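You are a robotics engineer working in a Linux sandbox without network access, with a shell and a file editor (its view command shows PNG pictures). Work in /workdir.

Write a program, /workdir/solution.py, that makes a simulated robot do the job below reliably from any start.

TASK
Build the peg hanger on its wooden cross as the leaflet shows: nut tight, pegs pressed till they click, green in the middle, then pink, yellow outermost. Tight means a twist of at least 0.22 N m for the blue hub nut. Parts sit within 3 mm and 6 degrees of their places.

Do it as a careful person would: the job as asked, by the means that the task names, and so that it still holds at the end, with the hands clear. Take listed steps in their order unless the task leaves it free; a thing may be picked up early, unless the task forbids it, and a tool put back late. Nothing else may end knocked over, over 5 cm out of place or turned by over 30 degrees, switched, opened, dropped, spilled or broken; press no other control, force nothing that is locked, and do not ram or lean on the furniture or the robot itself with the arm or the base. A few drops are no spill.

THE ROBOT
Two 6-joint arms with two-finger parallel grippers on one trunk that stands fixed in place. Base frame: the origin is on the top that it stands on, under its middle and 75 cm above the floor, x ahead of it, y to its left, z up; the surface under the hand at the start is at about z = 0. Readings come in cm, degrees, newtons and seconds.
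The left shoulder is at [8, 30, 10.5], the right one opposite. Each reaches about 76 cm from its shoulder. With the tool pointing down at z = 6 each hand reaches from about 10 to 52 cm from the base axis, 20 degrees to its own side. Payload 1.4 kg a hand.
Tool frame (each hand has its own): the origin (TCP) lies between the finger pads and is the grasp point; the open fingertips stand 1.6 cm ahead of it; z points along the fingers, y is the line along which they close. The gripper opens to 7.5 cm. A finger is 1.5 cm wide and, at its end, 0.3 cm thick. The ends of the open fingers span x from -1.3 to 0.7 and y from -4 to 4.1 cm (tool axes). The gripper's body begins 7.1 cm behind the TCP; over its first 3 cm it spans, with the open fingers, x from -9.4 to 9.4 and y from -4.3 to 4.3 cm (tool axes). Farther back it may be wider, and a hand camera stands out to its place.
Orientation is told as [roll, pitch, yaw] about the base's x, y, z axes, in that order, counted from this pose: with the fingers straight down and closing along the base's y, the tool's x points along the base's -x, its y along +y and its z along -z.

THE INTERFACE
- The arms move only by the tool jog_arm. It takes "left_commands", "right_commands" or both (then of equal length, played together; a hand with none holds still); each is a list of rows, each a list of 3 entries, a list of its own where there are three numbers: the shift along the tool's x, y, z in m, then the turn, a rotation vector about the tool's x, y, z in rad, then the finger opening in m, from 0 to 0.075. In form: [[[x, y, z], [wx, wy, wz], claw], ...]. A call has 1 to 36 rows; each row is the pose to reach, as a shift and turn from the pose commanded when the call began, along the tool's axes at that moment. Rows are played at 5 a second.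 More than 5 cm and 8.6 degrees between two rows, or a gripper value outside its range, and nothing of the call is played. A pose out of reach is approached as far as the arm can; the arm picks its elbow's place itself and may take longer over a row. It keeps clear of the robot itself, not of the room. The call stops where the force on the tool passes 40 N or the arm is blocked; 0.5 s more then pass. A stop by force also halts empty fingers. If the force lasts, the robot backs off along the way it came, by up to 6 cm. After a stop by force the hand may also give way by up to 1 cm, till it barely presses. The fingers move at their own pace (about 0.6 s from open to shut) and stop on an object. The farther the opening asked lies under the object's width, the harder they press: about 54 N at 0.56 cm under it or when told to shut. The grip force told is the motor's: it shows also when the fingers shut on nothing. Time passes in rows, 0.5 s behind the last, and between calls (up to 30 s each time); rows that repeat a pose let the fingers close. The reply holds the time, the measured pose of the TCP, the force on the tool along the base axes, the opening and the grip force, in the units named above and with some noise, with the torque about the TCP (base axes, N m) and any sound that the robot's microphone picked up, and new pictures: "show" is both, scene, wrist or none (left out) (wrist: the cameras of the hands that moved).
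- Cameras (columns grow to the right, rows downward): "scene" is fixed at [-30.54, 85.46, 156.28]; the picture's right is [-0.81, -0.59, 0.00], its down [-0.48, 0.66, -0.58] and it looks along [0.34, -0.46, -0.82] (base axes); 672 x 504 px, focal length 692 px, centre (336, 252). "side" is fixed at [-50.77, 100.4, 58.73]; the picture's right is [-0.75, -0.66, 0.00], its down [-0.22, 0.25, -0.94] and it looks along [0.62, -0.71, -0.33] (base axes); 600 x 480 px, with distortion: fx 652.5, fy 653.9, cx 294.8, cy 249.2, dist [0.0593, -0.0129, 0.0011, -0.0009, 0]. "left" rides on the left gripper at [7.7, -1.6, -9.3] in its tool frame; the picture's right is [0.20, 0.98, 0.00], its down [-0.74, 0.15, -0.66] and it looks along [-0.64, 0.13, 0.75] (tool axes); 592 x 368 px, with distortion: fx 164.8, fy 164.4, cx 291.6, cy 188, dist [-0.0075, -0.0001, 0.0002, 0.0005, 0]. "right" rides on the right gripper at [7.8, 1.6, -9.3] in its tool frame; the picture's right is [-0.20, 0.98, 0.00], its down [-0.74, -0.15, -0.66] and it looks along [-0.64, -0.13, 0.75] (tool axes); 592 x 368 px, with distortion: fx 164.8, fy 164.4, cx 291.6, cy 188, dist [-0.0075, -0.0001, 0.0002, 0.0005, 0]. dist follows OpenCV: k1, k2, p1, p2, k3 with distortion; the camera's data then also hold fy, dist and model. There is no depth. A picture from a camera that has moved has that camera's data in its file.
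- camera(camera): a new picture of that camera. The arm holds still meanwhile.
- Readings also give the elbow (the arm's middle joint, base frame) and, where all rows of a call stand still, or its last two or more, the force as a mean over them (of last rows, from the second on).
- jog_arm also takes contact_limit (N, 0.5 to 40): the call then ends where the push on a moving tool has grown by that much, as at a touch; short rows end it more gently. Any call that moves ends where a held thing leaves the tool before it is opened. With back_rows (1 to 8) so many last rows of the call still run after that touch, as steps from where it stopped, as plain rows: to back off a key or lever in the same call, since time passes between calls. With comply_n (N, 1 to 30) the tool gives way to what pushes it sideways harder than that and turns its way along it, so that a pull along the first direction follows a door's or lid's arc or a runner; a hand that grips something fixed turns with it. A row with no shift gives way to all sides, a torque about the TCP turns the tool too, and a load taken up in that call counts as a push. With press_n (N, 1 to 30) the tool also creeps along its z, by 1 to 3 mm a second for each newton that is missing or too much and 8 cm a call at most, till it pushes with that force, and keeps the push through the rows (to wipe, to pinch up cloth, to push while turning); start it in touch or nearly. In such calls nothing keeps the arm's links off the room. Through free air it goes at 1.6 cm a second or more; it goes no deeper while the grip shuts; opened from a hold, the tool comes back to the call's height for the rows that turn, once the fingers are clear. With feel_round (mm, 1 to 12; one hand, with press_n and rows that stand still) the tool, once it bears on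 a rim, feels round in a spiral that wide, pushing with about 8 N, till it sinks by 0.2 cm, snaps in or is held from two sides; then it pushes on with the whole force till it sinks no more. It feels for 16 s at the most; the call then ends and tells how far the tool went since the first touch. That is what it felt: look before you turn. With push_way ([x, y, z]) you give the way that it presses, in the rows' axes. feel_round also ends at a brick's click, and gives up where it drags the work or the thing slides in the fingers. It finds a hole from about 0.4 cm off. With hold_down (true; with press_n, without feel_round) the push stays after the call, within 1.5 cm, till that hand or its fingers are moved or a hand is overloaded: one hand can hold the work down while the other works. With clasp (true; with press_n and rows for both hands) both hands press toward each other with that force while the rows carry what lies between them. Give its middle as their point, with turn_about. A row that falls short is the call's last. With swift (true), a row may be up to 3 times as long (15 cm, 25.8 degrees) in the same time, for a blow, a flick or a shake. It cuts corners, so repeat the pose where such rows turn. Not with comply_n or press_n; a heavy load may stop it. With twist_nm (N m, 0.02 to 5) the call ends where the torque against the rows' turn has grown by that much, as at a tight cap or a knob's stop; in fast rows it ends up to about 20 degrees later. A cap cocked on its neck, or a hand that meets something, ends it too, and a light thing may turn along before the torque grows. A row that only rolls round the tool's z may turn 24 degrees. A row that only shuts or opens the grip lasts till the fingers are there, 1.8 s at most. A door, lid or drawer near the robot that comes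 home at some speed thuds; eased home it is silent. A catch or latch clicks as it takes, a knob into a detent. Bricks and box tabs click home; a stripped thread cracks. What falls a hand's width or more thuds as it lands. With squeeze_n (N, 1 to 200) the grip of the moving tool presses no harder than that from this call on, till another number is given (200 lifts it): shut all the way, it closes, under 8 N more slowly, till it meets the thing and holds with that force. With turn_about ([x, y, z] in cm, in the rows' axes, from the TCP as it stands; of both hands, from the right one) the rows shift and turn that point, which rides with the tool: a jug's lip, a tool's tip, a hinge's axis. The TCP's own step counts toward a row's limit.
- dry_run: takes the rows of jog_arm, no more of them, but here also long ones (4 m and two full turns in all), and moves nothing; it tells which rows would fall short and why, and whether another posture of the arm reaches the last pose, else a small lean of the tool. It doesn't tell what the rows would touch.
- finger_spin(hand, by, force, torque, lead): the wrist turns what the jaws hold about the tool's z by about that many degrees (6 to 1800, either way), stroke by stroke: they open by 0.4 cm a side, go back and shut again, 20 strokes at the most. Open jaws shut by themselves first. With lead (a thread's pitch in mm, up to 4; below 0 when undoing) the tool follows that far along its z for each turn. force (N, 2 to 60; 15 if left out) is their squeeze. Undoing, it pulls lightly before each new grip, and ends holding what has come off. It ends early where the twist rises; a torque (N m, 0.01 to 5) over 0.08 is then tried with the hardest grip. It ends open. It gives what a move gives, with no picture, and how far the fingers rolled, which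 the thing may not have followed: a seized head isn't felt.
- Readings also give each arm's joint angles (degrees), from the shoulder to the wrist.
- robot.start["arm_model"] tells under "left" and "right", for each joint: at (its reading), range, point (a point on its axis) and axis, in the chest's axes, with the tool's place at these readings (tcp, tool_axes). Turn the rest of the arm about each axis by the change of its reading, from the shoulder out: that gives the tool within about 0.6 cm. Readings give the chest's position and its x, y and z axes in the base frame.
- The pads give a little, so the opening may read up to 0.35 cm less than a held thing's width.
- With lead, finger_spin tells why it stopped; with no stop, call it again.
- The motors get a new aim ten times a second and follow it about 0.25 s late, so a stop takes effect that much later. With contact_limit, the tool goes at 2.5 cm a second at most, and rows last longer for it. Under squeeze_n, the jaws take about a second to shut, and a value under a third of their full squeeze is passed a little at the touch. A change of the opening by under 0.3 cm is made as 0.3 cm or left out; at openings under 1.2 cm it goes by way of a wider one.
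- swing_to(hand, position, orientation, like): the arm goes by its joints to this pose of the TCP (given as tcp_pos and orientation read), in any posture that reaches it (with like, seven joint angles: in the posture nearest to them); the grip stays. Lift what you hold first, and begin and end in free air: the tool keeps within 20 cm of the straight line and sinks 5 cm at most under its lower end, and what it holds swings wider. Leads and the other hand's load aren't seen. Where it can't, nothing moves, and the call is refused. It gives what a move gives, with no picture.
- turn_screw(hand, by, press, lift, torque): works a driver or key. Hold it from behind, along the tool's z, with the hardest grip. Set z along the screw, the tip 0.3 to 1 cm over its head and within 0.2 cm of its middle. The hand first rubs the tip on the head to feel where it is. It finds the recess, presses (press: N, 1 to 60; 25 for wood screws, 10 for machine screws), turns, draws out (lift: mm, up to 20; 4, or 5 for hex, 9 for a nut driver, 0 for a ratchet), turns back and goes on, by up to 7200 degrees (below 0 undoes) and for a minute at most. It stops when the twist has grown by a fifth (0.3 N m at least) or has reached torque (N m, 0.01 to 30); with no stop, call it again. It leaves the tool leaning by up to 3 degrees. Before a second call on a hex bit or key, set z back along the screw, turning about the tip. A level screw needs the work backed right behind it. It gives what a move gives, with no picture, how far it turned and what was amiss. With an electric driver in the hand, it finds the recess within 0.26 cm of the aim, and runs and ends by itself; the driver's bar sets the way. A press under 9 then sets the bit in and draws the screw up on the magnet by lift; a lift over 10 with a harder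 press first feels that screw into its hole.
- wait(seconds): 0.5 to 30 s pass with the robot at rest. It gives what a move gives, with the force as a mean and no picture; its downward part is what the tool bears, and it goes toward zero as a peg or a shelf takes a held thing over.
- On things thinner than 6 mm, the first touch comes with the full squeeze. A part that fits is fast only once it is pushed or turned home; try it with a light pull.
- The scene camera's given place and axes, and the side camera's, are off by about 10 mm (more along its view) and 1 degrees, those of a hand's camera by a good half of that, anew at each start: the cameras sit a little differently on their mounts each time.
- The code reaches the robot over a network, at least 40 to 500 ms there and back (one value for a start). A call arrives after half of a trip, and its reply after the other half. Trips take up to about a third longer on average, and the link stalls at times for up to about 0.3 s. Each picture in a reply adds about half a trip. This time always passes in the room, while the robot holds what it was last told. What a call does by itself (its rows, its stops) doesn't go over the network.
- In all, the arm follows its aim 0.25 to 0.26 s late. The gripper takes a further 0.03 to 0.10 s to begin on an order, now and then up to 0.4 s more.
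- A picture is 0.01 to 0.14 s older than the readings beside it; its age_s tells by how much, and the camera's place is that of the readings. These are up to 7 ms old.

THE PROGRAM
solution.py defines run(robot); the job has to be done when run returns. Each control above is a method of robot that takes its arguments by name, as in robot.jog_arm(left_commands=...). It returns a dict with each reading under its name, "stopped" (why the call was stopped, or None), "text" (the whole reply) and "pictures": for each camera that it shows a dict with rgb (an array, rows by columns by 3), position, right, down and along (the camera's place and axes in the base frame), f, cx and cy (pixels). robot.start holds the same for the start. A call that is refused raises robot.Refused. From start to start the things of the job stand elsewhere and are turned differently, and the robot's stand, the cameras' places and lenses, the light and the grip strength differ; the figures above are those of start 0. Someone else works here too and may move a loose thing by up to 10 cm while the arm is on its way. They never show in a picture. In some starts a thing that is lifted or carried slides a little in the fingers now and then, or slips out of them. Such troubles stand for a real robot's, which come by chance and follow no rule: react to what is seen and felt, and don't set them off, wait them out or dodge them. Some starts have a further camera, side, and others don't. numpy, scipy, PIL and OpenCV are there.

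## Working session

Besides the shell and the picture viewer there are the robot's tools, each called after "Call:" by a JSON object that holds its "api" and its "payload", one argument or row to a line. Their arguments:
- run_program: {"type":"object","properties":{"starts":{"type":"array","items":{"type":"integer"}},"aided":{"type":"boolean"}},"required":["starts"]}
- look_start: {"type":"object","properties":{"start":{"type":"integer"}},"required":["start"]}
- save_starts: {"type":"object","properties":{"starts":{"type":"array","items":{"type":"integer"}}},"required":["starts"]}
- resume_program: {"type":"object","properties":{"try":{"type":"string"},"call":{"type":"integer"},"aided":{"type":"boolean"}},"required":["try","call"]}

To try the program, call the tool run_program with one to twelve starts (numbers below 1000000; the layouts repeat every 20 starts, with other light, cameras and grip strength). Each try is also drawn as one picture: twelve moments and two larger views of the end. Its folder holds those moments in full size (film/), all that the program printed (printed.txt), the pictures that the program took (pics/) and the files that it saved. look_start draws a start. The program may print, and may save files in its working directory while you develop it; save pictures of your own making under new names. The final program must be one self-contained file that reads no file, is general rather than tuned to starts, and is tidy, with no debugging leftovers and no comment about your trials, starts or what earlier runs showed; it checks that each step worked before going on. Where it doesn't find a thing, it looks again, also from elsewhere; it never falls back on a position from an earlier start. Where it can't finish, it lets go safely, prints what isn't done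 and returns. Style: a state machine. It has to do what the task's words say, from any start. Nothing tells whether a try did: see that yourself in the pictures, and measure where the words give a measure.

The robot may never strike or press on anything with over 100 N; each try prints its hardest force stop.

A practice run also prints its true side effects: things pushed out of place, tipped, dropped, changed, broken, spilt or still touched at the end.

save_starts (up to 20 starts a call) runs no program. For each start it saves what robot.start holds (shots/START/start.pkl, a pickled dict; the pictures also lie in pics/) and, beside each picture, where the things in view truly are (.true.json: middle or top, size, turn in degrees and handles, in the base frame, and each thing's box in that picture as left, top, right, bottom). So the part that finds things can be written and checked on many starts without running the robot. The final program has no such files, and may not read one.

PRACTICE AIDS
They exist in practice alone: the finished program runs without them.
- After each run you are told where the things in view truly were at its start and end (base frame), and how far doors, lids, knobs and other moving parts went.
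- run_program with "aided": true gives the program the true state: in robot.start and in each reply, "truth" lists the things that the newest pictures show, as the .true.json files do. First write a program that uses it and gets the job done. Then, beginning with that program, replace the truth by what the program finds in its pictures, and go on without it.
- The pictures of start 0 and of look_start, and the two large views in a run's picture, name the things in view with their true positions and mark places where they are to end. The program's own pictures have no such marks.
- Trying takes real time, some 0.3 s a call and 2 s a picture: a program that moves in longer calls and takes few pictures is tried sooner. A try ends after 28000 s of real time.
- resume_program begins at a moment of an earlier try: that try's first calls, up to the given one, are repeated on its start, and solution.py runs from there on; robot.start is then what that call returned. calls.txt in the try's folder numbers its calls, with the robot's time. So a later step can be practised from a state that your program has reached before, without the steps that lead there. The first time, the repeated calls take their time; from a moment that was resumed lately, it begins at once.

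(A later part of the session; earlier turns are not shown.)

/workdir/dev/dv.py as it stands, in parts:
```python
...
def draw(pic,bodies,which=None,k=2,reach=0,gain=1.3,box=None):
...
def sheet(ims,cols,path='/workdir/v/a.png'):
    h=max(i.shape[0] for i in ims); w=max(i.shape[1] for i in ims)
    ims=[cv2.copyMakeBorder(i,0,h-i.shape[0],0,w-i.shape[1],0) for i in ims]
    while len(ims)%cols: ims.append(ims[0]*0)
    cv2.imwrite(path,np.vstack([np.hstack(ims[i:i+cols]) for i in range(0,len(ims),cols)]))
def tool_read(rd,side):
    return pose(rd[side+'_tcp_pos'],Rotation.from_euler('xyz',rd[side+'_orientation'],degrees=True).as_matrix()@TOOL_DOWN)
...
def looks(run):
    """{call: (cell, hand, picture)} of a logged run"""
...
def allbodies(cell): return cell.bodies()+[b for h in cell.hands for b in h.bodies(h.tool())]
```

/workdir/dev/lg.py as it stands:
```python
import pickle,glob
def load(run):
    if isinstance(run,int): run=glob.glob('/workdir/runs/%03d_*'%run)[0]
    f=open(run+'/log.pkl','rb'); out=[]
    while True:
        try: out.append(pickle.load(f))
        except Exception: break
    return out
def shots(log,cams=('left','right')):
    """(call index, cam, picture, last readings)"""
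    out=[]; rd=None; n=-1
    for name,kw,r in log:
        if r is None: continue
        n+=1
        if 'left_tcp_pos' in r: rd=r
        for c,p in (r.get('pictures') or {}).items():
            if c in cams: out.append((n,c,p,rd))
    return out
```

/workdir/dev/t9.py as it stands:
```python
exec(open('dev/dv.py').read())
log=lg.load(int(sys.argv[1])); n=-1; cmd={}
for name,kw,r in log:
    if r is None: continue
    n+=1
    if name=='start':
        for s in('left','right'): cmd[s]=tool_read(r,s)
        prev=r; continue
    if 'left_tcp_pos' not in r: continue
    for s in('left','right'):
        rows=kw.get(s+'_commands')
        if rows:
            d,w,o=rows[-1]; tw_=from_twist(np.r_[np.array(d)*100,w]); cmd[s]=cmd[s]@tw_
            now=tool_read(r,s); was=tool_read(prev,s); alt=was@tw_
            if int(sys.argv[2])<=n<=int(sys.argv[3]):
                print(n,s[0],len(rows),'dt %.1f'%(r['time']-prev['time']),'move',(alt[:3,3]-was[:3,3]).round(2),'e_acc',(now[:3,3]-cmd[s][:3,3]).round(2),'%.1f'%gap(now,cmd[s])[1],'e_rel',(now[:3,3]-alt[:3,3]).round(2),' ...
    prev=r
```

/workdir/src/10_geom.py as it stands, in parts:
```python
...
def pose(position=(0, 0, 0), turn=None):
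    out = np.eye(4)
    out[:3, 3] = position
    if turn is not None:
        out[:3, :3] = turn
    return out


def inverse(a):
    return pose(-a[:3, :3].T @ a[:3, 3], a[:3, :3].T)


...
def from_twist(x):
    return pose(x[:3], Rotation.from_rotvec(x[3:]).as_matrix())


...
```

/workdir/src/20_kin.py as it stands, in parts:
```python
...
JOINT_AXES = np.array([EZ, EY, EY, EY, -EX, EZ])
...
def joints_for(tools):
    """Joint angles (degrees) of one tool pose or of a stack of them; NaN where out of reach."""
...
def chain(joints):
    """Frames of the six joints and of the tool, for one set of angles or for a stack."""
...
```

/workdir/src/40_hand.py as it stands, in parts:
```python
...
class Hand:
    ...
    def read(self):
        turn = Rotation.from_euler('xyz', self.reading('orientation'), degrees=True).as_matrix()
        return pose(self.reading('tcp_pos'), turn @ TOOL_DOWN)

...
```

```bash
cd /workdir && export OMP_NUM_THREADS=1 && grep -v "   look " runs/007_start0/printed.txt | cut -c1-200 | sed -n '215,275p' | grep -v -E "over|near|lift|grip off|down"; python dev/t9.py 7 145 230 | grep -E "press|STOP|contact_limit': 6|move \[ ?0. +0. +0.\]"; python - <<'E'
exec(open('dev/dv.py').read())
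L=looks(7)
ims=[]
for n in (178,179,181,226,227,229):
    k=min(L,key=lambda m:abs(m-n)); cell,h,p=L[k]
    ims.append(draw(p,allbodies(cell),which=[],k=1.5))
sheet(ims,2)
E
```

```text
   open 180 t 388.4  F [2.2, 3.1, 8.4] M [-1.03, 0.1, -0.05] w 2.62 0.0  []
   part sup 0.85 hits 33 [0.03 0.08 0.03] [-1.1 -0.5 -0.6] truth [ 0.2  7.  12.5] yaw -89.0 tilt 0 | est [ 0.17  6.67 12.58] yaw -89.4 tilt 5.4
TAKE pink peg right cost 1.4 grasp [ 0.54 -0.    3.97] [-0.45  0.   -0.89] seat [ 6.76 -0.14  9.47]
   part sup 0.99 hits 73 [ 0.03 -0.02  0.02] [-0.4  0.3 -0.2] truth [ -0.5 -25.    4.5] yaw -90.0 tilt 0 | est [ -0.5  -25.05   4.52] yaw -90.2 tilt 0.5
   at 185 t 400.4 err [-0.02  0.05  0.03] ang 0.4 F [0.9, -0.3, 0.5] M [-0.04, -0.02, -0.04] w 3.51 0.1  []
   part sup 0.94 hits 59 [-0.04 -0.   -0.04] [ 0.  -0.5 -1.7] truth [ -0.5 -25.    4.5] yaw -90.0 tilt 0 | est [ -0.5  -24.98   4.48] yaw -91.9 tilt 0.4
   shut 186 t 402.2 err [-0.04  0.15 -0.07] ang 0.3 F [0.4, 0.3, 1.3] M [0.0, 0.01, -0.01] w 1.22 53.8  []
   inhand2 sup 0.71 hits 65 [-0.09 -0.02  0.07] [ 0.    0.19 -0.02] truth [ 6.8 -0.2 14.7] yaw -179.0 tilt 0 | est [ 6.81 -0.35 14.75] yaw -179.2 tilt 0.3
   inhand2 sup 0.74 hits 51 [ 0.02 -0.02 -0.03] [ 0.03 -0.43 -0.01] truth [ 6.6  0.  13.6] yaw -179.0 tilt 0 | est [ 6.64 -0.18 13.56] yaw -179.2 tilt 0.4
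      part [-0.09 -0.04  0.99]
   put 195 t 416.0 err [-0.15  0.06  0.84] ang 0.7 F [-3.8, -3.3, -2.5] M [-0.01, -0.01, -0.01] w 1.22 53.9 stopped in row 3 (right hand): the force on the tool changed []
   inhand2 sup 0.75 hits 49 [ 0.02 -0.05  0.01] [ 0.1  -0.23 -0.04] truth [ 6.7  0.  13.6] yaw -179.0 tilt 0 | est [ 6.69 -0.17 13.58] yaw -179.2 tilt 0.9
      part [-0.02 -0.02  1.01]
   press 10 {} 198 t 419.3  F [1.7, 1.4, 6.4] M [-0.03, 0.12, -0.02] w 1.22 54.0  []
      part [0.13 0.1  0.14]
   press 18 {} 199 t 421.2  F [-2.6, -1.1, 12.5] M [-0.07, 0.23, 0.0] w 1.22 54.0  ['heard: snap']
      part [ 0.18  0.03 -0.12]
   press 28 {} 200 t 423.2  F [-3.8, -3.0, 19.4] M [-0.23, 0.47, -0.02] w 1.22 54.1  []
      part [ 0.4   0.06 -0.26]
   press 28 {'feel_round': 4} 201 t 440.1  F [-0.1, -0.5, 11.2] M [-0.12, 0.39, -0.01] w 1.22 53.9  ['the right tool went since the first touch: [0.0, -0.01, 0.01]']
      part [ 0.26  0.18 -0.1 ]
   inhand2 sup 0.91 hits 42 [ 0.03 -0.   -0.04] [ 0.05  1.06 -0.03] truth [ 6.7 -0.2 12.5] yaw -179.0 tilt 6 | est [ 6.68 -0.34 12.45] yaw -179.4 tilt 7.2
   open 204 t 442.6  F [0.4, 1.2, 0.4] M [0.0, -0.04, 0.02] w 2.62 0.1  []
   part sup 0.00 hits 0 [0. 0. 0.] [ 0. -0.  0.] truth [ 6.8 -0.2 12.5] yaw -179.0 tilt 0 | est [ 6.68 -0.34 12.45] yaw -179.4 tilt 7.2
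TAKE pink peg right cost 1.1 grasp [ 0.52 -0.    4.03] [-0.36  0.   -0.93] seat [-6.84  0.22  9.44]
   part sup 1.00 hits 74 [-0.1  -0.01  0.11] [0.3 2.1 0.2] truth [  6.5 -31.    4.5] yaw -90.0 tilt 0 | est [  6.48 -31.02   4.61] yaw -89.8 tilt 2.1
   at 209 t 454.5 err [-0.07 -0.01 -0.08] ang 0.1 F [1.2, -0.3, 0.4] M [-0.01, 0.03, 0.0] w 3.51 0.1  []
   part sup 0.79 hits 70 [-0.02 -0.02 -0.06] [-0.1  0.3 -0.7] truth [  6.5 -31.    4.5] yaw -90.0 tilt 0 | est [  6.46 -31.01   4.54] yaw -90.5 tilt 2.4
   shut 210 t 456.1 err [-0.06 -0.05 -0.06] ang 0.2 F [-0.3, 0.1, -0.4] M [0.01, 0.03, 0.0] w 1.22 54.1  []
   inhand2 sup 0.82 hits 50 [-0.04  0.01  0.02] [ 0.52  0.65 -0.17] truth [-6.7  0.2 14.8] yaw -179.0 tilt 1 | est [-6.8  0.2 14.9] yaw -179.8 tilt 0.6
   inhand2 sup 0.69 hits 44 [-0.    0.01 -0.02] [ 0.19  0.56 -0.07] truth [-6.7  0.2 13.6] yaw -179.0 tilt 2 | est [-6.89  0.22 13.63] yaw -179.6 tilt 0.3
      part [-0.06 -0.01  1.09]
   put 219 t 473.6 err [-0.05  0.04  0.11] ang 0.3 F [0.4, 1.8, 2.3] M [-0.05, 0.05, 0.02] w 1.22 53.7  []
   inhand2 sup 0.75 hits 38 [ 0.01  0.   -0.05] [ 0.13  0.44 -0.04] truth [-6.7  0.2 12.6] yaw -179.0 tilt 1 | est [-6.91  0.23 12.7 ] yaw -179.6 tilt 0.3
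      part [-0.07  0.03  0.16]
   press 10 {} 222 t 477.1  F [0.4, 1.6, 9.7] M [-0.13, 0.04, 0.0] w 1.22 54.2  []
      part [-0.05  0.06  0.05]
   press 18 {} 223 t 479.0  F [-1.2, -0.6, 14.2] M [-0.19, 0.26, -0.1] w 1.22 53.9  ['heard: snap']
      part [-0.06  0.06 -0.12]
   press 28 {} 224 t 480.9  F [-2.8, -4.2, 22.1] M [-0.32, 0.42, -0.11] w 1.22 54.3  []
      part [ 0.01  0.11 -0.23]
   press 28 {'feel_round': 4} 225 t 497.9  F [-1.4, -2.6, 8.9] M [-0.12, 0.0, -0.03] w 1.22 53.9  ['the right tool went since the first touch: [0.07, -0.06, 0.02]']
      part [ 0.09  0.03 -0.1 ]
147 r 7 dt 3.0 move [-0.   -0.08 -1.31] e_acc [-0.33 -1.7  -2.52] 0.6 e_rel [0.02 0.   0.89] F [-0.9, -1.7, -0.1] {'contact_limit': 6} STOP
150 r 6 dt 3.4 move [0. 0. 0.] e_acc [-0.41 -1.62 -3.16] 1.3 e_rel [-0.08  0.08 -0.64] F [2.1, 0.5, 7.1] {'press_n': 10, 'push_way': [0.3260164924830127, 0.007439457119519131, 0.9453348089998804]} 
151 r 6 dt 1.9 move [0. 0. 0.] e_acc [-0.46 -1.68 -3.39] 3.1 e_rel [-0.05 -0.06 -0.23] F [-1.1, -2.0, 16.6] {'press_n': 18, 'push_way': [0.3391595634638963, 0.017308812246244837, 0.9405696122720547]} 
152 r 6 dt 2.0 move [0. 0. 0.] e_acc [-0.47 -1.7  -3.58] 5.3 e_rel [-0.01 -0.02 -0.19] F [-2.0, -4.7, 23.0] {'press_n': 28, 'push_way': [0.3605027430743781, 0.041795303229428586, 0.9318212944893506]} 
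153 r 6 dt 16.9 move [0. 0. 0.] e_acc [-0.52 -1.81 -3.42] 5.2 e_rel [-0.05 -0.11  0.16] F [-0.1, -1.0, 11.4] {'press_n': 28, 'push_way': [0.386482228638089, 0.06728780505140412, 0.9198390284382916], 'feel_round': 4} 
156 r 1 dt 2.5 move [0. 0. 0.] e_acc [-0.99 -2.19 -5.79] 1.4 e_rel [-0.47 -0.38 -2.37] F [0.2, 0.4, 0.7] {} 
162 r 1 dt 1.8 move [0. 0. 0.] e_acc [-1.2  -2.48 -6.07] 0.4 e_rel [ 0.04 -0.04 -0.07] F [-0.4, 0.1, 0.5] {} 
171 r 6 dt 3.1 move [ 0.08 -0.17 -1.03] e_acc [-1.22 -2.28 -5.52] 0.4 e_rel [-0.11  0.12  0.97] F [0.3, 0.7, 0.8] {'contact_limit': 6} STOP
174 r 6 dt 3.2 move [0. 0. 0.] e_acc [-1.25 -2.41 -6.29] 1.2 e_rel [-0.03 -0.13 -0.77] F [0.5, 0.4, 2.4] {'press_n': 10, 'push_way': [0.48799923530356415, 0.00566647376984778, 0.8728256626716199]} 
175 r 6 dt 2.0 move [0. 0. 0.] e_acc [-1.37 -2.38 -6.52] 3.6 e_rel [-0.12  0.03 -0.23] F [-2.6, -4.4, 9.1] {'press_n': 18, 'push_way': [0.4969331553224004, 0.014665434217879197, 0.8676648916376206]} 
176 r 6 dt 1.9 move [0. 0. 0.] e_acc [-1.44 -2.38 -6.77] 6.3 e_rel [-0.07  0.   -0.25] F [-3.1, -5.9, 19.2] {'press_n': 28, 'push_way': [0.5282876065291857, 0.03676544285911927, 0.8482691241575617]} 
177 r 6 dt 16.9 move [0. 0. 0.] e_acc [-1.2  -2.69 -6.59] 6.3 e_rel [ 0.24 -0.31  0.18] F [-0.2, 0.6, 10.3] {'press_n': 28, 'push_way': [0.5633163061259552, 0.05763889415280393, 0.8242284253369638], 'feel_round': 4} 
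180 r 1 dt 2.5 move [0. 0. 0.] e_acc [-1.07 -2.83 -7.26] 5.3 e_rel [ 0.13 -0.14 -0.67] F [2.2, 3.1, 8.4] {} 
186 r 1 dt 1.8 move [0. 0. 0.] e_acc [ -1.36  -4.08 -10.25] 0.4 e_rel [ 0.02  0.03 -0.12] F [0.4, 0.3, 1.3] {} 
195 r 6 dt 2.4 move [ 0.12  0.05 -1.2 ] e_acc [-1.6  -4.06 -9.75] 0.4 e_rel [-0.15  0.06  1.05] F [-3.8, -3.3, -2.5] {'contact_limit': 6} STOP
198 r 6 dt 3.3 move [0. 0. 0.] e_acc [ -1.53  -3.99 -10.64] 1.4 e_rel [ 0.07  0.07 -0.89] F [1.7, 1.4, 6.4] {'press_n': 10, 'push_way': [0.48703498585338395, -0.019216577160963075, 0.8731710289038517]} 
199 r 6 dt 1.9 move [0. 0. 0.] e_acc [ -1.6   -4.17 -10.94] 3.8 e_rel [-0.07 -0.18 -0.3 ] F [-2.6, -1.1, 12.5] {'press_n': 18, 'push_way': [0.502185841336403, -0.03405700981098033, 0.8640888269408323]} 
200 r 6 dt 2.0 move [0. 0. 0.] e_acc [ -1.53  -4.24 -11.13] 6.4 e_rel [ 0.07 -0.07 -0.19] F [-3.8, -3.0, 19.4] {'press_n': 28, 'push_way': [0.5277265160754602, -0.06320499481751117, 0.8470595332448454]} 
201 r 6 dt 16.9 move [0. 0. 0.] e_acc [ -1.7   -4.14 -10.98] 7.1 e_rel [-0.17  0.1   0.15] F [-0.1, -0.5, 11.2] {'press_n': 28, 'push_way': [0.5600310623428923, -0.08765662574675082, 0.8238212944406], 'feel_round': 4} 
204 r 1 dt 2.5 move [0. 0. 0.] e_acc [ -2.57  -4.63 -14.27] 1.9 e_rel [-0.87 -0.49 -3.29] F [0.4, 1.2, 0.4] {} 
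210 r 1 dt 1.6 move [0. 0. 0.] e_acc [ -3.    -4.65 -14.82] 0.5 e_rel [ 0.   -0.01 -0.01] F [-0.3, 0.1, -0.4] {} 
219 r 7 dt 3.4 move [ 0.   -0.01 -1.3 ] e_acc [ -3.06  -4.75 -14.92] 0.4 e_rel [-0.04  0.04  0.31] F [0.4, 1.8, 2.3] {'contact_limit': 6} 
222 r 6 dt 3.5 move [0. 0. 0.] e_acc [ -3.1   -4.8  -15.05] 1.6 e_rel [-0.04 -0.05 -0.13] F [0.4, 1.6, 9.7] {'press_n': 10, 'push_way': [0.39302647133444024, -0.03781038402759825, 0.9187494586066888]} 
223 r 6 dt 1.9 move [0. 0. 0.] e_acc [ -3.18  -4.89 -15.24] 3.2 e_rel [-0.08 -0.09 -0.19] F [-1.2, -0.6, 14.2] {'press_n': 18, 'push_way': [0.40590712068418455, -0.06003300352320572, 0.9119404848266457]} 
224 r 6 dt 1.9 move [0. 0. 0.] e_acc [ -3.2   -4.96 -15.38] 5.5 e_rel [-0.02 -0.07 -0.14] F [-2.8, -4.2, 22.1] {'press_n': 28, 'push_way': [0.4202894202997644, -0.08343539249316538, 0.9035459802708434]} 
225 r 6 dt 17.0 move [0. 0. 0.] e_acc [ -3.12  -5.04 -15.25] 5.4 e_rel [ 0.08 -0.08  0.13] F [-1.4, -2.6, 8.9] {'press_n': 28, 'push_way': [0.44087286909344303, -0.11389607689762332, 0.8903138755319083], 'feel_round': 4} 
228 r 1 dt 2.4 move [0. 0. 0.] e_acc [ -3.37  -5.53 -17.16] 2.0 e_rel [-0.25 -0.49 -1.91] F [0.0, -0.3, 1.1] {} 
```

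View /workdir/v/a.png

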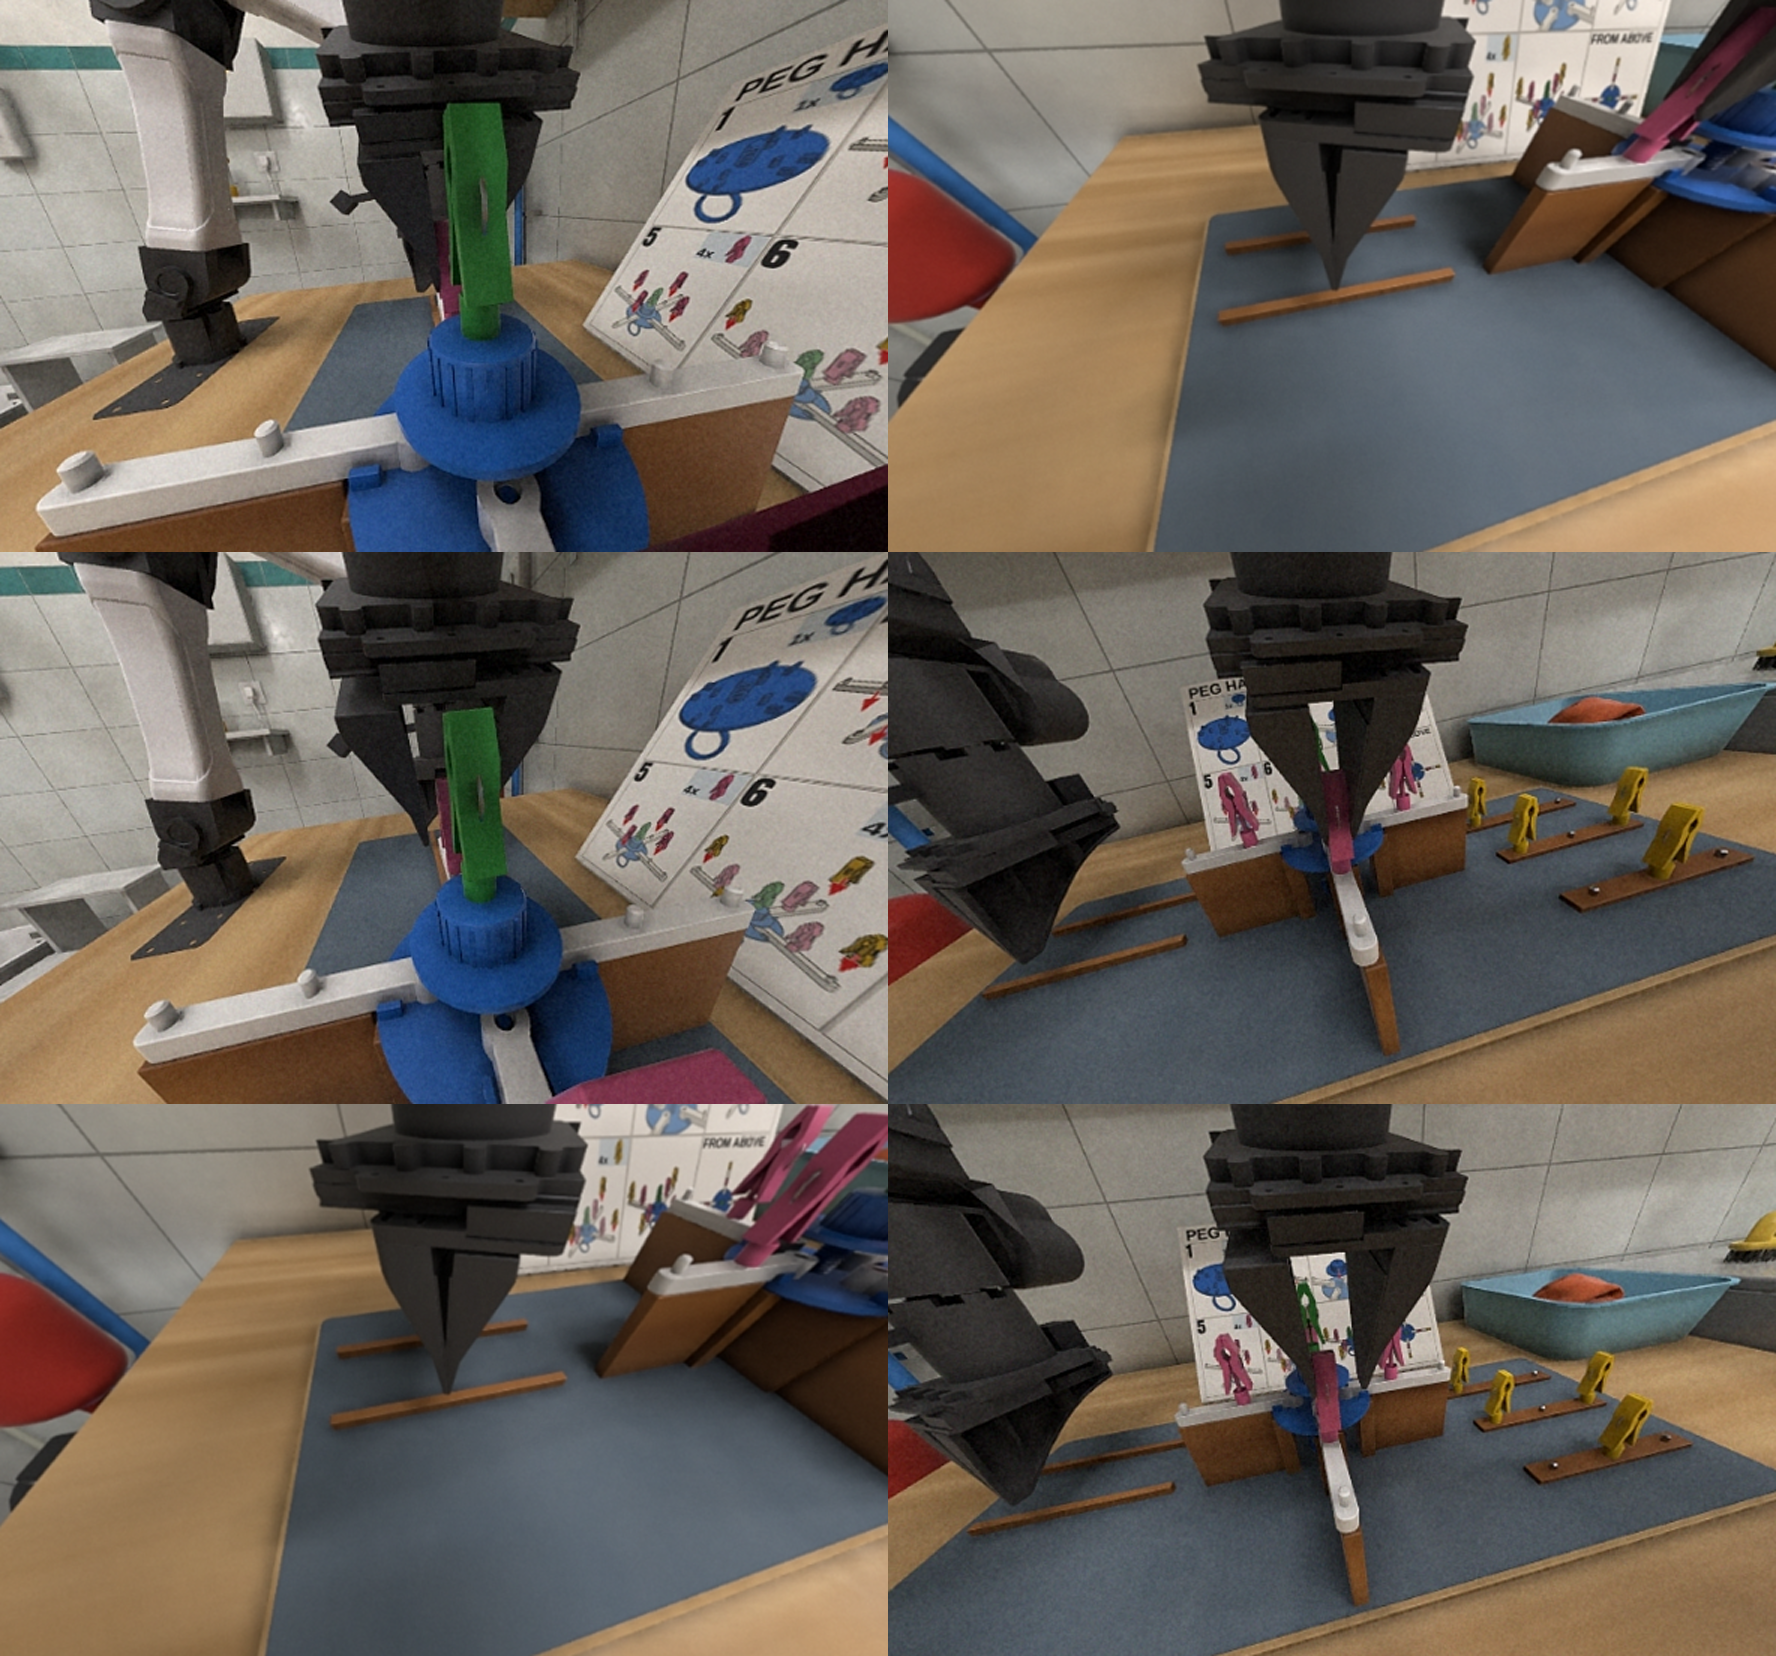

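```bash
cd /workdir && export OMP_NUM_THREADS=1 && cat > dev/t10.py <<'E'
exec(open('dev/dv.py').read())
X=[];Y=[]
for run in (4,5,7):
  log=lg.load(run); cmd={}; ok={}
  for name,kw,r in log:
    if r is None or 'left_tcp_pos' not in r: continue
    if name=='start':
        for s in('left','right'): cmd[s]=tool_read(r,s); ok[s]=run!=5
        continue
    for s in('left','right'):
        rows=kw.get(s+'_commands')
        if kw.get('hand')==s or (rows and (r['stopped'] or 'press_n' in kw or 'out of reach' in r['text'])): ok[s]=False
        if rows and ok[s]:
            d,w,o=rows[-1]; cmd[s]=cmd[s]@from_twist(np.r_[np.array(d)*100,w])
            sh=inverse(pose((6,30 if s=='left' else -30,10.5)))
            q=joints_for(sh@tool_read(r,s)); qc=joints_for(sh@cmd[s]); F=chain(q)
            p=F[6][:3,3]/100; f=np.array(r[s+'_contact_force']); m=np.array(r[s+'_torque'])
            tau=[(F[k][:3,:3]@JOINT_AXES[k])@(m+np.cross(p-F[k][:3,3]/100,f)) for k in range(6)]
            X.append(np.radians(q-qc)); Y.append(tau)
X=np.array(X);Y=np.array(Y); print(len(X))
for k in range(6):
    a=np.polyfit(X[:,k],Y[:,k],1); print(k,a,np.corrcoef(X[:,k],Y[:,k])[0,1],'dq',np.degrees(X[:,k].std()),'tau',Y[:,k].std())
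E
python dev/t10.py; python - <<'E'
import sys; sys.path.insert(0,'/workdir/dev'); import lg
for name,kw,r in lg.load(7):
    if r is not None and 'press_n' in kw: print(r['text'][-900:]); break
E
```

```text
137
0 [13.69 -0.  ] 0.19506812028065557 dq 0.1523715357199427 tau 0.18667185708566733
1 [-1.69 -0.1 ] -0.028337352990949097 dq 0.38355100531295816 tau 0.399481333934897
2 [26.86 -0.07] 0.38315445065696574 dq 0.50799805672853 tau 0.6215479559373464
3 [-14.78  -0.01] -0.2569566003798787 dq 0.42369511484649586 tau 0.4253823282686026
4 [-2.3 -0. ] -0.08882758312640561 dq 0.19732680228055316 tau 0.08928748934615381
5 [0.2 0. ] 0.010559902634868019 dq 0.16669987436919487 tau 0.05438869972521505
time: 258.4
left_tcp_pos: [33.36, 29.59, 6.52]
left_orientation: [-2.4, -1.4, -26.0]
left_contact_force: [-0.2, 0.0, 0.1]
left_mean force: [-0.47, 0.02, 0.18]
left_torque: [0.01, 0.01, 0.02]
left_width: 0.0
left_gripper_force: 41.0
left_joint angles: [2.8, 10.3, 0.0, 106.8, 62.6, 87.2, -23.2]
left_elbow: [12.69, 29.7, 36.5]
right_tcp_pos: [34.84, 3.5, 16.33]
right_orientation: [-0.9, -32.5, 89.3]
right_contact_force: [0.9, -0.4, 8.0]
right_mean force: [2.52, 0.84, 6.69]
right_torque: [-0.13, 0.05, -0.03]
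right_width: 1.22
right_gripper_force: 54.0
right_joint angles: [44.8, 22.8, 0.0, 70.5, 61.6, 68.5, -39.4]
right_elbow: [14.7, -21.41, 34.81]
right joints allow a turn about the tool's z of: [160.0, -80.0]
chest position: [0.01, -0.01, 10.51]
chest axes: [[1.0, 0.0, 0.0001], [0.0, 1.0, 0.0], [-0.0001, 0.0, 1.0]]
```

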